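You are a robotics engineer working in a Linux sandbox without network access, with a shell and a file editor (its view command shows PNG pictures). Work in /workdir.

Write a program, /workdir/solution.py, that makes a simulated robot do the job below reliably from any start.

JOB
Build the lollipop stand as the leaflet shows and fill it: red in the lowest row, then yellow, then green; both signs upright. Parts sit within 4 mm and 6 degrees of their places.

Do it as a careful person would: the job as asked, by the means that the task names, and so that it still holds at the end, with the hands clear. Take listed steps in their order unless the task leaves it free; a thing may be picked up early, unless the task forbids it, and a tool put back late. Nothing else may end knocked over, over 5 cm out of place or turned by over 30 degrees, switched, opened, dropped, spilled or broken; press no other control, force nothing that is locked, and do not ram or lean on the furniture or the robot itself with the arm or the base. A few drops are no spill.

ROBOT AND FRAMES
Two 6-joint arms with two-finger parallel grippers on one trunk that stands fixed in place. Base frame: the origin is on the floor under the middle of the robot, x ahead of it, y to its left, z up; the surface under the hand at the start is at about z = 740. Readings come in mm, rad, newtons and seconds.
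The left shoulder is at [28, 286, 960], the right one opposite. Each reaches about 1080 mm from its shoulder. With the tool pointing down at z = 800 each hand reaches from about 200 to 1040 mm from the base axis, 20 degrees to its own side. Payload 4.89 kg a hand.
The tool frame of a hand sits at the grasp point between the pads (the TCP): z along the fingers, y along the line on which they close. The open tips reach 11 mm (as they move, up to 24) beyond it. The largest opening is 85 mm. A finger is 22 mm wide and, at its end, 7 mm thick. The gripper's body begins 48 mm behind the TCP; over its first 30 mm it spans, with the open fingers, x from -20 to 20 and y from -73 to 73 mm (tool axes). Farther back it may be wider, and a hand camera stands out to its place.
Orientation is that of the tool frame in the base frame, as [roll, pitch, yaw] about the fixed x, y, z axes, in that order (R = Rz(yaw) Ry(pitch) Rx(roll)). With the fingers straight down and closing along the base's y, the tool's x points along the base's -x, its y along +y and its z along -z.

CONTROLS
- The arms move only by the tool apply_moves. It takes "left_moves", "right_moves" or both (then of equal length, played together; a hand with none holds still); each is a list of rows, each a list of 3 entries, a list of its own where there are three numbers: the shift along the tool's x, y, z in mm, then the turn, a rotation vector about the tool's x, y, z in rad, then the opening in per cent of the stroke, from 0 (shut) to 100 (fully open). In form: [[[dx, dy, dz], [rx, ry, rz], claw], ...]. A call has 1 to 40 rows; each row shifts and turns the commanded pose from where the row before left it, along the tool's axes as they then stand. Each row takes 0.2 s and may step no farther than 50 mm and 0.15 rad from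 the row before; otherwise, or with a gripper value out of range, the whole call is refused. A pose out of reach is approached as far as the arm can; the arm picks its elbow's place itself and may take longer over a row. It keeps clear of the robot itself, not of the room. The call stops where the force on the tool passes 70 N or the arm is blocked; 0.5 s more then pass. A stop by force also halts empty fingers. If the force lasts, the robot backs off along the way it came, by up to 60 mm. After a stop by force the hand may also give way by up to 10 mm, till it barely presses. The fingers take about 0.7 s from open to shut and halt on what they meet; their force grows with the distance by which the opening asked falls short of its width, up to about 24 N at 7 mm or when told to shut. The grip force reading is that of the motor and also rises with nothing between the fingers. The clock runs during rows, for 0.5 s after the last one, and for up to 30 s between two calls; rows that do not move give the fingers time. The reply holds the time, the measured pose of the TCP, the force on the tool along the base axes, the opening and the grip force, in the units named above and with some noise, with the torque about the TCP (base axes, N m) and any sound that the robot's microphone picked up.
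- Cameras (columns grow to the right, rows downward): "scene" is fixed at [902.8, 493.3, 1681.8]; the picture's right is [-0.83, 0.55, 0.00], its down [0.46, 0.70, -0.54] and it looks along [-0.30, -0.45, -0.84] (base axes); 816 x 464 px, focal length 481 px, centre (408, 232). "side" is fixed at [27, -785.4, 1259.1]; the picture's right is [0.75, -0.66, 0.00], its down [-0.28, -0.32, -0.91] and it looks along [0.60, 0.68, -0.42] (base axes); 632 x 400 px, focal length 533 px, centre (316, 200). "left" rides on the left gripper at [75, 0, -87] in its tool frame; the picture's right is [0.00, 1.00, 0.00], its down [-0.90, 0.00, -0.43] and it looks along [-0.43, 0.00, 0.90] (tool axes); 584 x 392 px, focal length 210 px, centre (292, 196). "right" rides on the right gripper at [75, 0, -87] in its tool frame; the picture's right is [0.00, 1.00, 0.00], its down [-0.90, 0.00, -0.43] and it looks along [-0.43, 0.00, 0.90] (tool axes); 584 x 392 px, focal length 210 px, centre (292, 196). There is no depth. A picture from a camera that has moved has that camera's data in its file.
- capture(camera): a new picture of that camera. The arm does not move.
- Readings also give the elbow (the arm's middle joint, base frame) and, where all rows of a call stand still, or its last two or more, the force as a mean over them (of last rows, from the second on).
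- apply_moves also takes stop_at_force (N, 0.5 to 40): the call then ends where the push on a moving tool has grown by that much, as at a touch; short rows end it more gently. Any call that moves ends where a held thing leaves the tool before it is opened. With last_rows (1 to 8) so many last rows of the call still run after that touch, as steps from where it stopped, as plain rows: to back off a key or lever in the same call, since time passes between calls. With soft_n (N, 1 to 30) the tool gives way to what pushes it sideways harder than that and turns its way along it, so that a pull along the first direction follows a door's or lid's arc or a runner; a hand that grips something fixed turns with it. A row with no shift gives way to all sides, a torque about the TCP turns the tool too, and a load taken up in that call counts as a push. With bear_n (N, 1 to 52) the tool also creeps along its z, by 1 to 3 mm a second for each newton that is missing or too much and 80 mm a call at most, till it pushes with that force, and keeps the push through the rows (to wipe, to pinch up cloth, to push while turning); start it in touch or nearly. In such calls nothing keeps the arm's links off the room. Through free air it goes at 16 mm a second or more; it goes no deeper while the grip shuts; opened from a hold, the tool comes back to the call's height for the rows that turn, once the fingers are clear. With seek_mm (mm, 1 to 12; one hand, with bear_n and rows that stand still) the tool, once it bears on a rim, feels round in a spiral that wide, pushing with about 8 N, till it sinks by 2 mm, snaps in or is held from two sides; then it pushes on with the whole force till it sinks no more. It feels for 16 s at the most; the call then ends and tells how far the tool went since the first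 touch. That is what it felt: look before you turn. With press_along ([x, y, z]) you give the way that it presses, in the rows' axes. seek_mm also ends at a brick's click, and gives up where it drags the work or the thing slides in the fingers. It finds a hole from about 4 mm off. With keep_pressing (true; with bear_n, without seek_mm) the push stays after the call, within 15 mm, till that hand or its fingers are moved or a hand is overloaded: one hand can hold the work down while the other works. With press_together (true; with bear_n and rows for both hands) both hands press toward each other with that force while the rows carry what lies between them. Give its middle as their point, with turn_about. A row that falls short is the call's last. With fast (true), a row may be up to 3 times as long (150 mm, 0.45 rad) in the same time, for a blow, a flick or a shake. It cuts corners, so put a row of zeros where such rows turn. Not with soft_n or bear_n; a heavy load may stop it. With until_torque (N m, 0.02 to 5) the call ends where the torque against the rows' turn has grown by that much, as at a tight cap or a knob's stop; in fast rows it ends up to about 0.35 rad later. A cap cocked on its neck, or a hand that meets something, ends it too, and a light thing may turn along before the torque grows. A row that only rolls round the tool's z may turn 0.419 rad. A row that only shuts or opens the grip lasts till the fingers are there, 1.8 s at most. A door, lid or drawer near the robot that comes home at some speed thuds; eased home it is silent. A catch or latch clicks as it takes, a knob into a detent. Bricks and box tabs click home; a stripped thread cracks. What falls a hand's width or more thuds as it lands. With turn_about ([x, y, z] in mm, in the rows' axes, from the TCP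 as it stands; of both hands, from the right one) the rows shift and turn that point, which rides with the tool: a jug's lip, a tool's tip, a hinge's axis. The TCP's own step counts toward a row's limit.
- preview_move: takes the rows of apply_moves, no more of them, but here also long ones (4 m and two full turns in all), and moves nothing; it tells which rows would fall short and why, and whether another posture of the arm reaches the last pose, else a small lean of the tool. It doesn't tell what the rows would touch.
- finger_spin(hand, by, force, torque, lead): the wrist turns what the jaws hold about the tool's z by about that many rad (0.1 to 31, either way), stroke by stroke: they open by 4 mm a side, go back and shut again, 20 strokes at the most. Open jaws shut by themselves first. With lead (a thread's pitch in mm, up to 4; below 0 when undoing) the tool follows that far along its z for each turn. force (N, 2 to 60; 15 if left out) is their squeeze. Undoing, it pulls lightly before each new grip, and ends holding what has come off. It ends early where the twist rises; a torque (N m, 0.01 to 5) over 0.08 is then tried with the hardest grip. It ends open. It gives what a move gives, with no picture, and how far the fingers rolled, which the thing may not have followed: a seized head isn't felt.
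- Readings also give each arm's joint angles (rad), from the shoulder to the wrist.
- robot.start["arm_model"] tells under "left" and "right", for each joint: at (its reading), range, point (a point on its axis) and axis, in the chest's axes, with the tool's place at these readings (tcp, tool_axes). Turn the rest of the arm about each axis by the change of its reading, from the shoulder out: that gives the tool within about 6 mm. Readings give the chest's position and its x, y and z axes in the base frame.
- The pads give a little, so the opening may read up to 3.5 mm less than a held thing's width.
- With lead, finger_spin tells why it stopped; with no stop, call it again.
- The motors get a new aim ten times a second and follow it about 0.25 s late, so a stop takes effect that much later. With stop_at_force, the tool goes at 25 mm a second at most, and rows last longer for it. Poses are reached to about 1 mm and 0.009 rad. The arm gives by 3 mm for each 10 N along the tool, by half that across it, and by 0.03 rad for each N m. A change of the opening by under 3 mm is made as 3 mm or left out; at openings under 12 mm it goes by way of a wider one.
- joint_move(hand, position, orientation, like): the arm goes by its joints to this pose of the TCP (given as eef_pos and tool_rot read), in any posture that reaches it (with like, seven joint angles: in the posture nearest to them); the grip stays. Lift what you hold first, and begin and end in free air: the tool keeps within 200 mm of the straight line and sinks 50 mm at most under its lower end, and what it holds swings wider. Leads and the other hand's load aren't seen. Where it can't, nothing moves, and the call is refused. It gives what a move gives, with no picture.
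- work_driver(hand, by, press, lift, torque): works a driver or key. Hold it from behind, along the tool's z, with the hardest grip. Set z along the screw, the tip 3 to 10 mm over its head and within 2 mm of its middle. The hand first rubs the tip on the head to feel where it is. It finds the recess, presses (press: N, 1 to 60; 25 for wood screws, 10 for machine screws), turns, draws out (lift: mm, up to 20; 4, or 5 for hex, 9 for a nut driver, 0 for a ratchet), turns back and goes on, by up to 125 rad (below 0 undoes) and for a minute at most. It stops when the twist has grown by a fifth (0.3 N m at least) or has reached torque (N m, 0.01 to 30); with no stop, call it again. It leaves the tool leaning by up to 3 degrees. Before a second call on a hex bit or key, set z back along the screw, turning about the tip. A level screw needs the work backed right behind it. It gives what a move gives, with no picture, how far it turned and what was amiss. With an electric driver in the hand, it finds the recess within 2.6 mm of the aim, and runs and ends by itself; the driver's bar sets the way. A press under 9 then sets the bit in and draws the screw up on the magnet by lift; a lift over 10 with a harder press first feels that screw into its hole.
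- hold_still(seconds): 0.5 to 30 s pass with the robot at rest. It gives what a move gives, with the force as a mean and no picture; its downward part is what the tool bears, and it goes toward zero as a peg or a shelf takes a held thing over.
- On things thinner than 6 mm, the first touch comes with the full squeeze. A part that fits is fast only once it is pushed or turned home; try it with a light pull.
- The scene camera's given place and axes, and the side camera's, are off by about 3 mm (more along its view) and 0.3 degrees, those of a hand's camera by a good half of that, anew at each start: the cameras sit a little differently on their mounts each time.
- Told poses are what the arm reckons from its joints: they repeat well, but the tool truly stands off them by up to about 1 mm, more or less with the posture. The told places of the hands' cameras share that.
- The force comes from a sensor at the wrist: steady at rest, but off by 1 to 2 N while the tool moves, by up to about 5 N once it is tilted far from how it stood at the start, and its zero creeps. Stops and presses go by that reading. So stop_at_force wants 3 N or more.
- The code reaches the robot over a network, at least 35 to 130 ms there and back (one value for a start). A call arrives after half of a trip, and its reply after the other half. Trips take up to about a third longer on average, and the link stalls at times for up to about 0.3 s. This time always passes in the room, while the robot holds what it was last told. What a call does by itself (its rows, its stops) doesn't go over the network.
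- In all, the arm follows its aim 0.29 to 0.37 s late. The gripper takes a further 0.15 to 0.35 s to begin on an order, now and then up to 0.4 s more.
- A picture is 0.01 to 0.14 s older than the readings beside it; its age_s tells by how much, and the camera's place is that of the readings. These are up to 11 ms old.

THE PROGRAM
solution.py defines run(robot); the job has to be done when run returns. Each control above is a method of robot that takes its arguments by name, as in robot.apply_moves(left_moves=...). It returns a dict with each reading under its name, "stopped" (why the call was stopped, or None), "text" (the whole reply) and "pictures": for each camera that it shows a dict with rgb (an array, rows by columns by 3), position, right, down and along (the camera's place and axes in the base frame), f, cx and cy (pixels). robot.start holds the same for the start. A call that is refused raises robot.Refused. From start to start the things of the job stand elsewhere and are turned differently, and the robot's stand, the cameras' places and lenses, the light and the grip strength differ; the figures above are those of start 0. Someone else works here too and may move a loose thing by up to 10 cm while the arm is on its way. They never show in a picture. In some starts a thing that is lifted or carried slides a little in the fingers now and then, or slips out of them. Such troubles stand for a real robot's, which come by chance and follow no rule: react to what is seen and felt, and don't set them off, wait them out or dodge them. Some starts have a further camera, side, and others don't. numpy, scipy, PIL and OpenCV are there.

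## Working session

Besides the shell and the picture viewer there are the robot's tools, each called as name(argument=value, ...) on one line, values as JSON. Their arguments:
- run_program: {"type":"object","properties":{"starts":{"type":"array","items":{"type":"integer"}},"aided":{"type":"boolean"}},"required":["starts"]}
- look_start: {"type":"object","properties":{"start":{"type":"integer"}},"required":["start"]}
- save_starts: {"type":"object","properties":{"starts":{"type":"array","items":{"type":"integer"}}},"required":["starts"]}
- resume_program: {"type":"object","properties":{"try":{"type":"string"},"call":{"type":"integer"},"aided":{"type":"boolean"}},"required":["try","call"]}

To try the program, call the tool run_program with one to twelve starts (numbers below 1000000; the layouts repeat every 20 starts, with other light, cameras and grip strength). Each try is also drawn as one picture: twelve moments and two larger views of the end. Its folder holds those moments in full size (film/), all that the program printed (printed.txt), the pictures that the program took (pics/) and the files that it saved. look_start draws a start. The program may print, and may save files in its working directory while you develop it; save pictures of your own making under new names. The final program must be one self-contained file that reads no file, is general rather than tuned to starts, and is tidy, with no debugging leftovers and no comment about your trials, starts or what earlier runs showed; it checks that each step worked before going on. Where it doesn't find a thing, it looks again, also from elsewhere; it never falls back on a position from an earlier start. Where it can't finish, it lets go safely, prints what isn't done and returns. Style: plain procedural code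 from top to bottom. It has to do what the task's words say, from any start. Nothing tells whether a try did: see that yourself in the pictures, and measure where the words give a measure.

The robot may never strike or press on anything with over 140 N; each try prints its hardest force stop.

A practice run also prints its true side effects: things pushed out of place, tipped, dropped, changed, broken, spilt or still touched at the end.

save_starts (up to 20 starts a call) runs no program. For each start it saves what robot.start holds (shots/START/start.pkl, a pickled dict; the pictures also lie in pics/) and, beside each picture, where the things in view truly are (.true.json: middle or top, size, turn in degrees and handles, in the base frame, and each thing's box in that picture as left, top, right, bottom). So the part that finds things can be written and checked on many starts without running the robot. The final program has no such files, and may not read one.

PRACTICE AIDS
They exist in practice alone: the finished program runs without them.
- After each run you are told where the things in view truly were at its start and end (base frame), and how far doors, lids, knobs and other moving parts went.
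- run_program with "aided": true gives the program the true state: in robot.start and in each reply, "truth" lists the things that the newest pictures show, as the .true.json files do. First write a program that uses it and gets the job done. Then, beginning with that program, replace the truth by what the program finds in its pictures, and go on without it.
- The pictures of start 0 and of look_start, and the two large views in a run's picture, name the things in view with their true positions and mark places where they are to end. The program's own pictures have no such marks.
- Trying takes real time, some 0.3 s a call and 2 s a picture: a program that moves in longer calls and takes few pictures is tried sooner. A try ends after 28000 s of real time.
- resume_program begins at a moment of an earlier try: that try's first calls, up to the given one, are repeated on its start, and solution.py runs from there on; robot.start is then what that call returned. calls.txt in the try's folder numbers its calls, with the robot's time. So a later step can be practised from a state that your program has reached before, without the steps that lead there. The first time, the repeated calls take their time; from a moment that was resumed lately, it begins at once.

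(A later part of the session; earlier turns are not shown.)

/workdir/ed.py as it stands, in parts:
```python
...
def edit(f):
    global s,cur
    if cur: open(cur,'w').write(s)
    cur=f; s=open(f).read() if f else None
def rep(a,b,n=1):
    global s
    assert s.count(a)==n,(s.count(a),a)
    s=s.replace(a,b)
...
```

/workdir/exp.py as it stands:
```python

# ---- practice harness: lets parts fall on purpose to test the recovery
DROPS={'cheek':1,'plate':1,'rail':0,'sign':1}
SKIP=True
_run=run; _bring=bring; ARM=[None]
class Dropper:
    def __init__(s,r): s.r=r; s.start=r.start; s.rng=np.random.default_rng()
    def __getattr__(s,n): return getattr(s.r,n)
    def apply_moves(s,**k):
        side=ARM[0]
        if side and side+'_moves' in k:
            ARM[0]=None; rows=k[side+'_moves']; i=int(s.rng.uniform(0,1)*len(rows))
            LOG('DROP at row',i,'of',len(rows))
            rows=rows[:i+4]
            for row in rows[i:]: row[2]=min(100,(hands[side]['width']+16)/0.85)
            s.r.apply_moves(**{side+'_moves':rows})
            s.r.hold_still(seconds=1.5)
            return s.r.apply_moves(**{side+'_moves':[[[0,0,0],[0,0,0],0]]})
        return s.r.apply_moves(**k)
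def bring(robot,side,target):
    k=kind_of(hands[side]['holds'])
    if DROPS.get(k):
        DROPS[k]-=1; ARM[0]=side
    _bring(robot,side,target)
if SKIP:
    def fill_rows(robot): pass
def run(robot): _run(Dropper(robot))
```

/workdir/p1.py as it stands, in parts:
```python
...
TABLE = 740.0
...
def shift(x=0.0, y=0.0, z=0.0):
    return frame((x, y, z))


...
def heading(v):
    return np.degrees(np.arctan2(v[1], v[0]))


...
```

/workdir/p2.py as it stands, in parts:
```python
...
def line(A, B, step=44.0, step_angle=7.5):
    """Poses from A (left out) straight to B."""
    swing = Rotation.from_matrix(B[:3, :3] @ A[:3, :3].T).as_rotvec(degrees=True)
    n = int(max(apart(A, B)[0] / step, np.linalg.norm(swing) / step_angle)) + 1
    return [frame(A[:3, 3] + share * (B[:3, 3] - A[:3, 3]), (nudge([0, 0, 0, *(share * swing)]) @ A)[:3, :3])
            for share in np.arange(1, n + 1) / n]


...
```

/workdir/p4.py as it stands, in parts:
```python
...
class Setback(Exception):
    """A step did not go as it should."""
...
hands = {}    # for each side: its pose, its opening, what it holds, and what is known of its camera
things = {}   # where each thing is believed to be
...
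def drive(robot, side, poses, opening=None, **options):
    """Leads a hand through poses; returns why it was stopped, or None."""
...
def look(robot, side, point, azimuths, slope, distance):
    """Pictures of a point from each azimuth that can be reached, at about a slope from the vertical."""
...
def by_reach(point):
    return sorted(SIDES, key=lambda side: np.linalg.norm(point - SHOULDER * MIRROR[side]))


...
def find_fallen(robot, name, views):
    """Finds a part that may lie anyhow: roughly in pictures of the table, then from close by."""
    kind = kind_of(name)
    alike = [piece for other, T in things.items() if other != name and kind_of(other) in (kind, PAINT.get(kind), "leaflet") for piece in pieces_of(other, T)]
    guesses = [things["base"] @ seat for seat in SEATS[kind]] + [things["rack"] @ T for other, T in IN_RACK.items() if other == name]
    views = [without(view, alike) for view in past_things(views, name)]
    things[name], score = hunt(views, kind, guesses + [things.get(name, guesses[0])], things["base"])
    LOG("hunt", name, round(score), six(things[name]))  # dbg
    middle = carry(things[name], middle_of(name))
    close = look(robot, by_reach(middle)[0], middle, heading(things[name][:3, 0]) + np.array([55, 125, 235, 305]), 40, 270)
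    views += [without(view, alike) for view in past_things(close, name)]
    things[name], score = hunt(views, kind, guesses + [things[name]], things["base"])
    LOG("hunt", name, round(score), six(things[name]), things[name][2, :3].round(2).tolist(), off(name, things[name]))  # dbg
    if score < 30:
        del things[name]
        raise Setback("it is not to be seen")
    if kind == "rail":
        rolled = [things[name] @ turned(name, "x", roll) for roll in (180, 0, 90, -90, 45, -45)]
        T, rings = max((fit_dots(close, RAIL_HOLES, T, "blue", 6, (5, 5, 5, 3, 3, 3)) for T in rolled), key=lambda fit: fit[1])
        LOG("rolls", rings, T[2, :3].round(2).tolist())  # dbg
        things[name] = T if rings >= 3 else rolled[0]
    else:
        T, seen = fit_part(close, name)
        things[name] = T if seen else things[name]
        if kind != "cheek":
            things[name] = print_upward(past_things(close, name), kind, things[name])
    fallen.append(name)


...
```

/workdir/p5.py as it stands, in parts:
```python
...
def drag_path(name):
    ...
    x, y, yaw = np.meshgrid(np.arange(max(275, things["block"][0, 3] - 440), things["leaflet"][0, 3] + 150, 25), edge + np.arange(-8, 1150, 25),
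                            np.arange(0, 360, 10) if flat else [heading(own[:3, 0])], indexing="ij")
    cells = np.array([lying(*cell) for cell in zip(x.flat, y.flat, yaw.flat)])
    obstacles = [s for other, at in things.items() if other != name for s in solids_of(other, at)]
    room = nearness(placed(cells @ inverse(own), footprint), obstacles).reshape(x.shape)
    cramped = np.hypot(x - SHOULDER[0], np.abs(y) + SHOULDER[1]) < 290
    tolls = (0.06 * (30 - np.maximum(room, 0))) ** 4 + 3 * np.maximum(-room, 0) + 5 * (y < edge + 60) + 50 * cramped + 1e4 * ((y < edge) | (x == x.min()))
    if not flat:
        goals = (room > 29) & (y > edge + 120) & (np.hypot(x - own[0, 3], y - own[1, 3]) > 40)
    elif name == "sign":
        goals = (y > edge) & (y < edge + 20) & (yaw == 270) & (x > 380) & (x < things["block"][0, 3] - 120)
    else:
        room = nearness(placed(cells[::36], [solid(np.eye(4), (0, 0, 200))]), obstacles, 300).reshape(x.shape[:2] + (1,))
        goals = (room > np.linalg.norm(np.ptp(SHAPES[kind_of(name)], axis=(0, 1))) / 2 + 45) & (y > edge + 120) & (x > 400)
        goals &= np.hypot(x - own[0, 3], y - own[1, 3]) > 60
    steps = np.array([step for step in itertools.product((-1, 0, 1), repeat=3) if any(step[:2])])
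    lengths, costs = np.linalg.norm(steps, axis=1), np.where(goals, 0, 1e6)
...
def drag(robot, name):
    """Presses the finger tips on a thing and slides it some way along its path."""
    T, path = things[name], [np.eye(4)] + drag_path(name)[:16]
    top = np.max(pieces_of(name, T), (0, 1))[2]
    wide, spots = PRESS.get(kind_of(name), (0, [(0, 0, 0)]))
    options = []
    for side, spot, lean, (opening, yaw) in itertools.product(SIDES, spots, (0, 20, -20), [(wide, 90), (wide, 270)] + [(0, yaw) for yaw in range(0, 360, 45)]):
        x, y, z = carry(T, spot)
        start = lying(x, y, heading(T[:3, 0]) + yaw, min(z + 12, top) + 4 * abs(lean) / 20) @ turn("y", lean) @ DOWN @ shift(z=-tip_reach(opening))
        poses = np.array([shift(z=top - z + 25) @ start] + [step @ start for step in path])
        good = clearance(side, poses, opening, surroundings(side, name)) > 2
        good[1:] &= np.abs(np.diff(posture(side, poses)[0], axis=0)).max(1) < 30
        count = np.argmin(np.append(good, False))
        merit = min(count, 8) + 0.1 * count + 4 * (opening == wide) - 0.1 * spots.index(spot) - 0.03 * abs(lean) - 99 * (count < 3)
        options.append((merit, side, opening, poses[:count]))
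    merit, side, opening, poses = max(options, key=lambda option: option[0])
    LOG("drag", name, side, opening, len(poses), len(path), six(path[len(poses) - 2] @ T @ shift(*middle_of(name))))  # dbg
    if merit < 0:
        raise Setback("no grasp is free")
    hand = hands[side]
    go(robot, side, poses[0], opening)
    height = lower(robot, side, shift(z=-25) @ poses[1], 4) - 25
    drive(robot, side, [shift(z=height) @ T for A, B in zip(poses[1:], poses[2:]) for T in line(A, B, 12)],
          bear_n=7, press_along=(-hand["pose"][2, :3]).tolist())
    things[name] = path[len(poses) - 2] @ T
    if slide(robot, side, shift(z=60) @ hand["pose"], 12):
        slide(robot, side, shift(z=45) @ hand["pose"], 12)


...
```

View /workdir/v/a.png

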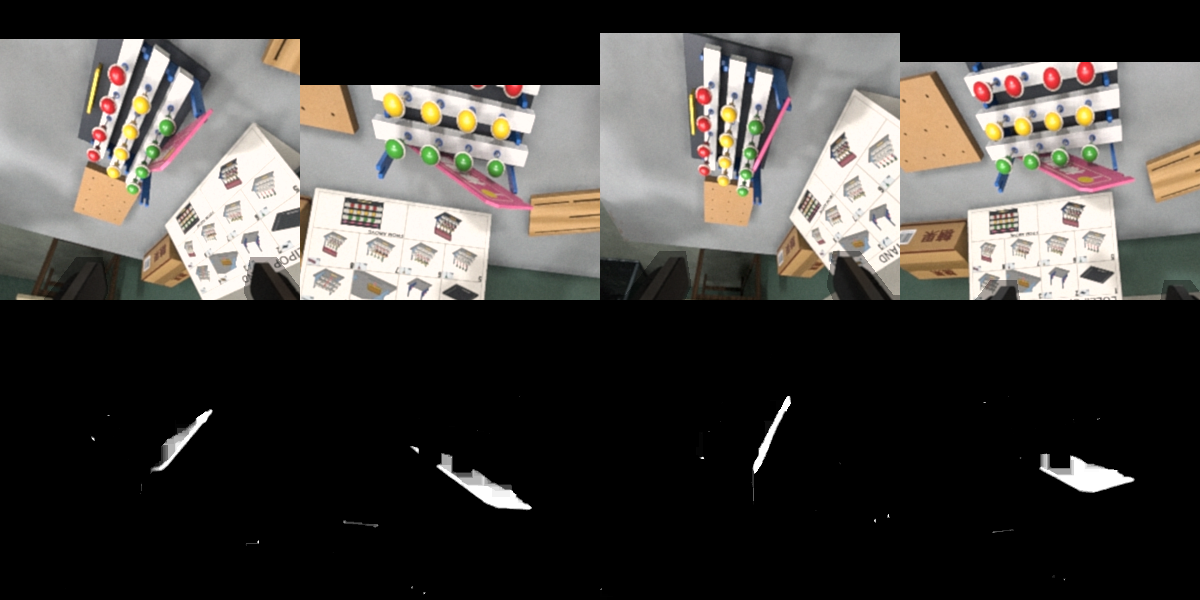

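```bash
cd /workdir && cat > e1.py <<'EOF'
exec(open('ed.py').read())
edit('p4.py')
rep('''    close = look(robot, by_reach(middle)[0], middle, heading(things[name][:3, 0]) + np.array([55, 125, 235, 305]), 40, 270)
''','''    close = []
    for side, azimuths in zip(by_reach(middle), ([55, 125, 235, 305], [20, 90, 160, 200, 270, 340])):
        if len(close) < 3:
            close += look(robot, side, middle, heading(things[name][:3, 0]) + np.array(azimuths), 40, 270)
''')
edit('p5.py')
rep("(np.hypot(x - own[0, 3], y - own[1, 3]) > 40)","(np.hypot(x - own[0, 3], y - own[1, 3]) > 70)")
rep('''    drive(robot, side, [shift(z=height) @ T for A, B in zip(poses[1:], poses[2:]) for T in line(A, B, 12)],
          bear_n=7, press_along=(-hand["pose"][2, :3]).tolist())
''','''    stroke = [poses[1]] * 6 + [pose for A, B in zip(poses[1:], poses[2:]) for pose in line(A, B, 12 if top < TABLE + 14 else 5)]
    drive(robot, side, [shift(z=height) @ pose for pose in stroke], bear_n=7, press_along=(-hand["pose"][2, :3]).tolist())
''')
edit('exp.py')
rep("DROPS={'cheek':1,'plate':1,'rail':0,'sign':1}","DROPS={'cheek':2,'plate':1,'rail':2}; RNG=np.random.default_rng(); SEEN=[None]")
rep('''    if DROPS.get(k):
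''','''    new=SEEN[0] is not hands[side]['taken_from']; SEEN[0]=hands[side]['taken_from']
    if DROPS.get(k) and new and RNG.random()<0.65:
''')
rep("    def fill_rows(robot): pass","    def fill_rows(robot): raise Setback('skipped')")
edit(None)
EOF
python e1.py; ./build.sh p1.py p2.py p3.py dbg.py p4.py p5.py exp.py
```

```text
(no output)
```

run_program(starts=[13,14,16,17,18,19], aided=true)

```text
start 13: the program ran to its end; ended at 1313 s after 571 calls; force stops 0; side effects: none; picture: runs/030_start13/film.png
truly, at the start (base frame, mm): stand base middle [670.0, -33.0, 749.0], turned -114.0 degrees; stepped cheek middle [761.0, 313.0, 826.0], turned -94.0 degrees; stepped cheek middle [715.0, 316.0, 826.0], turned -94.0 degrees; price plate middle [706.0, 192.0, 767.0], turned -94.0 degrees; pink sign middle [802.0, 270.0, 793.0], turned -94.0 degrees; white rail middle [437.0, 279.0, 752.0], turned -124.0 degrees; strawberry lollipop middle [739.0, -366.0, 748.0], turned -137.0 degrees; strawberry lollipop middle [410.0, 51.0, 748.0], turned 24.0 degrees; strawberry lollipop middle [778.0, -400.0, 748.0], turned -151.0 degrees; strawberry lollipop middle [701.0, -255.0, 748.0], turned 18.0 degrees; white rail middle [572.0, 279.0, 752.0], turned -85.0 degrees; lemon lollipop middle [455.0, -193.0, 748.0], turned 30.0 degrees; lemon lollipop middle [774.0, -242.0, 748.0], turned -50.0 degrees; lemon lollipop middle [707.0, -437.0, 748.0], turned -13.0 degrees; lemon lollipop middle [408.0, -344.0, 748.0], turned 24.0 degrees; white rail middle [653.0, 278.0, 752.0], turned -91.0 degrees
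truly, at the end (base frame, mm): stand base middle [670.0, -33.0, 749.0], turned -114.0 degrees; stepped cheek middle [719.0, 55.0, 826.0], turned -24.0 degrees; stepped cheek middle [637.0, -127.0, 826.0], turned -24.0 degrees; price plate middle [597.0, 0.0, 767.0], turned -114.0 degrees; pink sign middle [801.0, 270.0, 793.0], turned -94.0 degrees; white rail middle [669.0, -32.0, 807.0], turned -114.0 degrees; strawberry lollipop middle [739.0, -366.0, 748.0], turned -137.0 degrees; strawberry lollipop middle [410.0, 51.0, 748.0], turned 24.0 degrees; strawberry lollipop middle [778.0, -400.0, 748.0], turned -151.0 degrees; strawberry lollipop middle [701.0, -255.0, 748.0], turned 18.0 degrees; white rail middle [707.0, -50.0, 831.0], turned 66.0 degrees; lemon lollipop middle [455.0, -193.0, 748.0], turned 30.0 degrees; lemon lollipop middle [774.0, -242.0, 748.0], turned -50.0 degrees; lemon lollipop middle [707.0, -437.0, 748.0], turned -13.0 degrees; lemon lollipop middle [408.0, -344.0, 748.0], turned 24.0 degrees; white rail middle [630.0, -14.0, 783.0], turned -114.0 degrees
a cheek: it slipped out of the fingers
a cheek: it slipped out of the fingers
a cheek: it does not sit right
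a rail: it slipped out of the fingers
a rail: it slipped out of the fingers
Not done: skipped, and the steps after it.

start 14: the program ran to its end; ended at 1023 s after 462 calls; force stops 0; side effects: none; picture: runs/030_start14/film.png
truly, at the start (base frame, mm): stand base middle [600.0, -15.0, 749.0], turned -90.0 degrees; stepped cheek middle [746.0, 366.0, 826.0], turned -78.0 degrees; stepped cheek middle [701.0, 356.0, 826.0], turned -78.0 degrees; price plate middle [728.0, 234.0, 767.0], turned -78.0 degrees; pink sign middle [798.0, 336.0, 793.0], turned -78.0 degrees; white rail middle [345.0, 135.0, 752.0], turned -102.0 degrees; strawberry lollipop middle [664.0, -161.0, 748.0], turned -66.0 degrees; strawberry lollipop middle [436.0, -70.0, 748.0], turned -99.0 degrees; strawberry lollipop middle [423.0, -330.0, 748.0], turned -23.0 degrees; strawberry lollipop middle [720.0, -455.0, 748.0], turned 180.0 degrees; white rail middle [535.0, 268.0, 752.0], turned -70.0 degrees; lemon lollipop middle [761.0, -110.0, 748.0], turned 58.0 degrees; lemon lollipop middle [758.0, -157.0, 748.0], turned 61.0 degrees; lemon lollipop middle [590.0, -168.0, 748.0], turned -70.0 degrees; lemon lollipop middle [762.0, -311.0, 748.0], turned -145.0 degrees; white rail middle [625.0, 292.0, 752.0], turned -86.0 degrees
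truly, at the end (base frame, mm): stand base middle [600.0, -15.0, 749.0], turned -90.0 degrees; stepped cheek middle [608.0, 85.0, 826.0], turned 0.0 degrees; stepped cheek middle [609.0, -115.0, 826.0], turned 0.0 degrees; price plate middle [519.0, -15.0, 767.0], turned -90.0 degrees; pink sign middle [797.0, 337.0, 793.0], turned -78.0 degrees; white rail middle [640.0, -14.0, 831.0], turned -90.0 degrees; strawberry lollipop middle [612.0, -457.0, 748.0], turned -91.0 degrees; strawberry lollipop middle [436.0, -70.0, 748.0], turned -99.0 degrees; strawberry lollipop middle [423.0, -330.0, 748.0], turned -23.0 degrees; strawberry lollipop middle [720.0, -455.0, 748.0], turned 180.0 degrees; white rail middle [557.0, -15.0, 783.0], turned -90.0 degrees; lemon lollipop middle [761.0, -110.0, 748.0], turned 58.0 degrees; lemon lollipop middle [758.0, -157.0, 748.0], turned 61.0 degrees; lemon lollipop middle [390.0, -58.0, 748.0], turned 105.0 degrees; lemon lollipop middle [762.0, -311.0, 748.0], turned -145.0 degrees; white rail middle [598.0, -15.0, 807.0], turned -90.0 degrees
clearing the site: it slipped out of the fingers
a cheek: it slipped out of the fingers
a cheek: it slipped out of the fingers
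a rail: it slipped out of the fingers
a rail: it slipped out of the fingers
Not done: skipped, and the steps after it.

start 16: the program ran to its end; ended at 1519 s after 651 calls; force stops 0; side effects: none; picture: runs/030_start16/film.png
truly, at the start (base frame, mm): stand base middle [576.0, -16.0, 749.0], turned -95.0 degrees; stepped cheek middle [804.0, 307.0, 826.0], turned -71.0 degrees; stepped cheek middle [761.0, 291.0, 826.0], turned -71.0 degrees; price plate middle [803.0, 174.0, 767.0], turned -71.0 degrees; pink sign middle [859.0, 284.0, 793.0], turned -71.0 degrees; white rail middle [536.0, 301.0, 752.0], turned -87.0 degrees; strawberry lollipop middle [447.0, -302.0, 748.0], turned -90.0 degrees; strawberry lollipop middle [614.0, -404.0, 764.0], turned 38.0 degrees; strawberry lollipop middle [610.0, -480.0, 748.0], turned 170.0 degrees; strawberry lollipop middle [751.0, -309.0, 748.0], turned 173.0 degrees; white rail middle [638.0, 263.0, 752.0], turned 112.0 degrees; lemon lollipop middle [761.0, -121.0, 748.0], turned -165.0 degrees; lemon lollipop middle [386.0, -210.0, 748.0], turned -2.0 degrees; lemon lollipop middle [525.0, -371.0, 748.0], turned -178.0 degrees; lemon lollipop middle [761.0, -10.0, 748.0], turned -122.0 degrees; white rail middle [369.0, 179.0, 752.0], turned -87.0 degrees
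truly, at the end (base frame, mm): stand base middle [576.0, -16.0, 749.0], turned -95.0 degrees; stepped cheek middle [594.0, 83.0, 826.0], turned -5.0 degrees; stepped cheek middle [577.0, -117.0, 826.0], turned -5.0 degrees; price plate middle [495.0, -10.0, 767.0], turned -95.0 degrees; pink sign middle [859.0, 284.0, 793.0], turned -71.0 degrees; white rail middle [576.0, -16.0, 807.0], turned -95.0 degrees; strawberry lollipop middle [447.0, -302.0, 748.0], turned -90.0 degrees; strawberry lollipop middle [614.0, -404.0, 764.0], turned 38.0 degrees; strawberry lollipop middle [610.0, -480.0, 748.0], turned 170.0 degrees; strawberry lollipop middle [751.0, -309.0, 748.0], turned 173.0 degrees; white rail middle [534.0, -13.0, 783.0], turned 85.0 degrees; lemon lollipop middle [761.0, -121.0, 748.0], turned -165.0 degrees; lemon lollipop middle [386.0, -210.0, 748.0], turned -2.0 degrees; lemon lollipop middle [525.0, -371.0, 748.0], turned -178.0 degrees; lemon lollipop middle [761.0, -10.0, 748.0], turned -122.0 degrees; white rail middle [618.0, -20.0, 831.0], turned 85.0 degrees
a cheek: it slipped out of the fingers
a cheek: it slipped out of the fingers
a rail: it is not where it should be
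a rail: it slipped out of the fingers
a rail: it slipped out of the fingers
Not done: skipped, and the steps after it.

start 17: the program ran to its end; ended at 1477 s after 629 calls; force stops 0; side effects: none; picture: runs/030_start17/film.png
truly, at the start (base frame, mm): stand base middle [650.0, 29.0, 749.0], turned 176.0 degrees; stepped cheek middle [749.0, 361.0, 826.0], turned -95.0 degrees; stepped cheek middle [703.0, 365.0, 826.0], turned -95.0 degrees; price plate middle [692.0, 241.0, 767.0], turned -95.0 degrees; pink sign middle [789.0, 317.0, 793.0], turned -95.0 degrees; white rail middle [536.0, 334.0, 752.0], turned -102.0 degrees; strawberry lollipop middle [444.0, -109.0, 748.0], turned 121.0 degrees; strawberry lollipop middle [656.0, -464.0, 748.0], turned -42.0 degrees; strawberry lollipop middle [516.0, -261.0, 748.0], turned -1.0 degrees; strawberry lollipop middle [685.0, -269.0, 790.0], turned -109.0 degrees; white rail middle [322.0, 70.0, 752.0], turned 113.0 degrees; lemon lollipop middle [713.0, -186.0, 748.0], turned -155.0 degrees; lemon lollipop middle [780.0, -148.0, 748.0], turned -15.0 degrees; lemon lollipop middle [624.0, -434.0, 748.0], turned -117.0 degrees; lemon lollipop middle [754.0, -278.0, 748.0], turned 115.0 degrees; white rail middle [634.0, 300.0, 752.0], turned -86.0 degrees
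truly, at the end (base frame, mm): stand base middle [650.0, 29.0, 749.0], turned 176.0 degrees; stepped cheek middle [750.0, 13.0, 826.0], turned -94.0 degrees; stepped cheek middle [550.0, 25.0, 826.0], turned -94.0 degrees; price plate middle [656.0, 110.0, 767.0], turned 176.0 degrees; pink sign middle [789.0, 317.0, 793.0], turned -95.0 degrees; white rail middle [647.0, -13.0, 831.0], turned 176.0 degrees; strawberry lollipop middle [444.0, -109.0, 748.0], turned 121.0 degrees; strawberry lollipop middle [656.0, -464.0, 748.0], turned -42.0 degrees; strawberry lollipop middle [516.0, -261.0, 748.0], turned -1.0 degrees; strawberry lollipop middle [685.0, -269.0, 790.0], turned -109.0 degrees; white rail middle [650.0, 29.0, 807.0], turned 176.0 degrees; lemon lollipop middle [713.0, -186.0, 748.0], turned -155.0 degrees; lemon lollipop middle [780.0, -148.0, 748.0], turned -15.0 degrees; lemon lollipop middle [624.0, -434.0, 748.0], turned -117.0 degrees; lemon lollipop middle [754.0, -278.0, 748.0], turned 115.0 degrees; white rail middle [653.0, 71.0, 783.0], turned 176.0 degrees
a cheek: it slipped out of the fingers
a cheek: it slipped out of the fingers
a rail: it slipped out of the fingers
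a rail: it slipped out of the fingers
a rail: the fingers did not close on it
Not done: skipped, and the steps after it.

start 18: the program ran to its end; ended at 1461 s after 612 calls; force stops 0; side effects: none; picture: runs/030_start18/film.png
truly, at the start (base frame, mm): stand base middle [600.0, -65.0, 749.0], turned -90.0 degrees; stepped cheek middle [727.0, 292.0, 826.0], turned -90.0 degrees; stepped cheek middle [681.0, 292.0, 826.0], turned -90.0 degrees; price plate middle [681.0, 167.0, 767.0], turned -90.0 degrees; pink sign middle [771.0, 252.0, 793.0], turned -90.0 degrees; white rail middle [550.0, 290.0, 752.0], turned 91.0 degrees; strawberry lollipop middle [687.0, -450.0, 748.0], turned -77.0 degrees; strawberry lollipop middle [774.0, -338.0, 748.0], turned 17.0 degrees; strawberry lollipop middle [711.0, -331.0, 748.0], turned 21.0 degrees; strawberry lollipop middle [464.0, -409.0, 748.0], turned 41.0 degrees; white rail middle [387.0, -2.0, 752.0], turned -129.0 degrees; lemon lollipop middle [762.0, -239.0, 748.0], turned -68.0 degrees; lemon lollipop middle [774.0, -158.0, 748.0], turned -98.0 degrees; lemon lollipop middle [556.0, -226.0, 748.0], turned -75.0 degrees; lemon lollipop middle [401.0, -264.0, 748.0], turned 124.0 degrees; white rail middle [632.0, 276.0, 752.0], turned 91.0 degrees
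truly, at the end (base frame, mm): stand base middle [600.0, -65.0, 749.0], turned -90.0 degrees; stepped cheek middle [608.0, 35.0, 826.0], turned 0.0 degrees; stepped cheek middle [608.0, -165.0, 826.0], turned 0.0 degrees; price plate middle [519.0, -65.0, 767.0], turned -90.0 degrees; pink sign middle [772.0, 253.0, 793.0], turned -89.0 degrees; white rail middle [556.0, -65.0, 783.0], turned 90.0 degrees; strawberry lollipop middle [687.0, -450.0, 748.0], turned -77.0 degrees; strawberry lollipop middle [774.0, -338.0, 748.0], turned 17.0 degrees; strawberry lollipop middle [711.0, -331.0, 748.0], turned 21.0 degrees; strawberry lollipop middle [464.0, -409.0, 748.0], turned 41.0 degrees; white rail middle [599.0, -66.0, 807.0], turned -90.0 degrees; lemon lollipop middle [762.0, -239.0, 748.0], turned -68.0 degrees; lemon lollipop middle [774.0, -158.0, 748.0], turned -98.0 degrees; lemon lollipop middle [504.0, -536.0, 748.0], turned -172.0 degrees; lemon lollipop middle [401.0, -264.0, 748.0], turned 124.0 degrees; white rail middle [640.0, -65.0, 831.0], turned 90.0 degrees
clearing the site: it slipped out of the fingers
a cheek: it slipped out of the fingers
a cheek: it slipped out of the fingers
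a rail: the fingers met something on their way
a rail: it slipped out of the fingers
Not done: skipped, and the steps after it.

start 19: the program ran to its end; ended at 2029 s after 1155 calls; force stops 0; side effects: none; picture: runs/030_start19/film.png
truly, at the start (base frame, mm): stand base middle [589.0, 110.0, 749.0], turned -179.0 degrees; stepped cheek middle [812.0, 430.0, 826.0], turned -86.0 degrees; stepped cheek middle [766.0, 427.0, 826.0], turned -86.0 degrees; price plate middle [775.0, 302.0, 767.0], turned -86.0 degrees; pink sign middle [859.0, 394.0, 793.0], turned -86.0 degrees; white rail middle [371.0, 322.0, 752.0], turned 90.0 degrees; strawberry lollipop middle [470.0, -341.0, 748.0], turned -61.0 degrees; strawberry lollipop middle [780.0, -30.0, 748.0], turned 19.0 degrees; strawberry lollipop middle [535.0, -342.0, 748.0], turned 99.0 degrees; strawberry lollipop middle [362.0, -180.0, 748.0], turned -39.0 degrees; white rail middle [469.0, 361.0, 752.0], turned -94.0 degrees; lemon lollipop middle [785.0, -334.0, 748.0], turned -75.0 degrees; lemon lollipop middle [626.0, -48.0, 748.0], turned 107.0 degrees; lemon lollipop middle [449.0, -92.0, 748.0], turned -152.0 degrees; lemon lollipop middle [507.0, -49.0, 748.0], turned 129.0 degrees; white rail middle [576.0, 407.0, 752.0], turned -96.0 degrees
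truly, at the end (base frame, mm): stand base middle [589.0, 110.0, 749.0], turned -179.0 degrees; stepped cheek middle [812.0, 430.0, 826.0], turned -86.0 degrees; stepped cheek middle [528.0, 187.0, 761.0], turned -83.0 degrees; price plate middle [775.0, 302.0, 767.0], turned -86.0 degrees; pink sign middle [859.0, 394.0, 793.0], turned -86.0 degrees; white rail middle [371.0, 322.0, 752.0], turned 90.0 degrees; strawberry lollipop middle [470.0, -341.0, 748.0], turned -61.0 degrees; strawberry lollipop middle [780.0, -30.0, 748.0], turned 19.0 degrees; strawberry lollipop middle [535.0, -342.0, 748.0], turned 99.0 degrees; strawberry lollipop middle [362.0, -180.0, 748.0], turned -39.0 degrees; white rail middle [469.0, 361.0, 752.0], turned -94.0 degrees; lemon lollipop middle [785.0, -334.0, 748.0], turned -75.0 degrees; lemon lollipop middle [626.0, -48.0, 748.0], turned 107.0 degrees; lemon lollipop middle [449.0, -92.0, 748.0], turned -152.0 degrees; lemon lollipop middle [507.0, -49.0, 748.0], turned 129.0 degrees; white rail middle [576.0, 407.0, 752.0], turned -96.0 degrees
a cheek: it slipped out of the fingers
a cheek: it slipped out of the fingers
a cheek: it does not go in
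a cheek: it does not go in
a cheek: it does not go in
a cheek: it does not go in
a cheek: it does not go in
a cheek: it does not go in
Not done: a cheek, and the steps after it.
```

```bash
cd /workdir; ls; cat lf.sh lg.sh build.sh; wc -l p*.py dbg.py exp.py; ./lf.sh 030_start19
```

```text
__pycache__
build.sh
dbg.py
e1.py
ed.py
exp.py
exp_asm.py
exs.py
geo.py
kin.py
lf.sh
lg.sh
lib0.py
mont.py
off.py
old
ortho.py
p1.py
p2.py
p3.py
p4.py
p5.py
pics
rep.py
res.py
runs
shots
solution.py
start0
t1.py
t2.py
t3.py
t4.py
t5.py
t6.py
t7.py
t8.py
t9.py
tr.py
v
#!/bin/bash
# lf.sh rundir : only the recovery story
./lg.sh $1 | grep -v '^\(base\|fit\|pre\|held\|rings\|swing\|hole\|stands\|site\|cal\|rack\|edge\|left\|doubt\|print\)' | grep -v '^hunt [a-z 0-9]* \[[^]]*\]$' | cut -c1-150
#!/bin/bash
# lg.sh rundir : log without moves and detections
grep -v '^   [.#]' runs/$1/log.txt | grep -v '^\(green\|red\|yellow\) \[' | grep -v '^\(leaflet\|block\|slot\|rail [01]\)'
#!/bin/bash
# build.sh file... : concatenates
cat "$@" > /workdir/solution.py && python -m py_compile /workdir/solution.py
   155 p1.py
   172 p2.py
   533 p3.py
   393 p4.py
   690 p5.py
    31 dbg.py
    28 exp.py
  2002 total
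===== clearing the site
===== a cheek
way left cheek 1 2.4 [-17.4   0.   79.5 178.5   0.  -23.5] 20 [766.2 426.9 747.4]
DROP at row 3 of 13
!!!!! a cheek it slipped out of the fingers
hunt cheek 1 2381 [669.7 296.1 744.7 -50.8 -72.5  91.6] [-0.01, -0.97, 0.22] truth[ 1.3 -0.3  0.3]t75
way left cheek 1 -0.9 [-41.  -20.6  78.  -83.7 -83.7 -58.6] 74 [669.  296.5 744.2]
DROP at row 6 of 11
!!!!! a cheek it slipped out of the fingers
hunt cheek 1 1712 [593.2 197.1 765.3 -67.9 -77.1  74.5] [-0.02, -1.0, -0.05] truth[0.4 0.5 0.1]t90
way left cheek 1 -2.6 [-41.  -20.6  78.  -83.7 -83.7 -58.6] 74 [594.2 196.8 762.8]
peer 3 0.9 [ 0.  15.6  4.7 12.  -0.  -0. ] [-0.6 13.5  2.2  7.4 -0.2 -1.6] truth[ 0.4  0.1 -1. ]t4
peer 3 0.99 [ 0. -0.  4.  0. -0. -0.] [ 0.7 -1.9  0.5 -1.2 -0.1  0.7] truth[ 0.1 -0.3 -2. ]t3
!!!!! a cheek it does not go in
hunt cheek 1 1910 [596.3 196.1 765.  -67.5 -76.6  74.6] [-0.01, -1.0, -0.04] truth[0.2 0.8 0.1]t90
way left cheek 1 -2.4 [-41.  -20.6  78.  -83.7 -83.7 -58.6] 74 [597.2 195.7 762.9]
peer 3 0.95 [-0.   7.8  2.9  6.  -0.  -0. ] [-0.7  5.4  1.2  1.9  0.  -1.6] truth[ 0.7  0.2 -1.7]t1
peer 3 0.99 [-0.  0.  4.  0. -0.  0.] [-0.3 -1.3  0.5 -1.1  0.1  0.7] truth[ 0.2 -0.1 -1.9]t2
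!!!!! a cheek it does not go in
hunt cheek 1 1820 [598.8 196.4 765.6 -67.8 -76.6  73.9] [-0.01, -1.0, -0.04] truth[0.2 1.  0.6]t90
way left cheek 1 -2.3 [-41.  -20.6  78.  -83.7 -83.7 -58.6] 74 [599.6 196.4 763. ]
peer 3 0.96 [ 0.   7.9  4.9  6.  -0.  -0. ] [-0.2  5.4  2.   2.  -0.4 -1.6] truth[ 1.   0.4 -0.9]t1
peer 3 0.99 [-0. -0.  4.  0.  0.  0.] [-0.4 -0.4  0.5 -0.4  0.1  0.2] truth[ 0.4  0.2 -2.3]t3
!!!!! a cheek it does not go in
hunt cheek 1 1949 [600.4 196.1 765.8 -68.2 -76.7  73.7] [-0.01, -1.0, -0.05] truth[0.3 0.7 0.2]t90
way left cheek 1 -2.8 [-41.  -20.6  78.  -83.7 -83.7 -58.6] 74 [601.3 195.8 762.8]
peer 3 0.91 [ 0.   7.7  3.   6.  -0.  -0. ] [ 0.1  5.3  1.   2.1 -0.6 -1.5] truth[ 0.7  0.2 -1.7]t1
peer 3 0.98 [ 0.  0.  4.  0.  0. -0.] [-0.1 -0.5  0.4 -0.6  0.1  0.4] truth[ 0.8 -0.3 -1.4]t2
!!!!! a cheek it does not go in
hunt cheek 1 1755 [603.6 196.2 765.1 -67.4 -76.2  73.9] [-0.01, -1.0, -0.04] truth[0.1 1.1 0.3]t90
way left cheek 1 -2.8 [-41.  -20.6  78.  -83.7 -83.7 -58.6] 74 [604.2 196.  762.8]
peer 3 0.93 [ 0.   7.9  3.   6.  -0.  -0. ] [ 0.5  6.1  1.8  2.3 -0.9 -1.1] truth[ 0.5 -0.1 -1. ]t1
peer 3 0.97 [ 0.  0.  4.  0. -0. -0.] [-0.6 -1.1  0.2 -0.9  0.1  0.5] truth[ 0.5  0.5 -1.7]t3
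!!!!! a cheek it does not go in
hunt cheek 1 1965 [605.3 197.4 764.8 -67.8 -76.2  74.3] [-0.02, -1.0, -0.04] truth[0.3 0.7 1. ]t90
way left cheek 1 -3.0 [-41.  -20.6  78.  -83.7 -83.7 -58.6] 74 [605.6 196.5 762.7]
peer 3 0.95 [-0.   7.9  5.   6.  -0.  -0. ] [ 0.3  5.4  1.9  2.1 -0.8 -1.1] truth[ 1.1 -0.1 -1. ]t1
peer 3 0.99 [-0.1  3.9  4.5  3.   0.1 -0. ] [ 0.4 -1.4 -0.  -0.8 -0.   0.4] truth[ 0.7  0.8 -1.7]t2
!!!!! a cheek it does not go in
```

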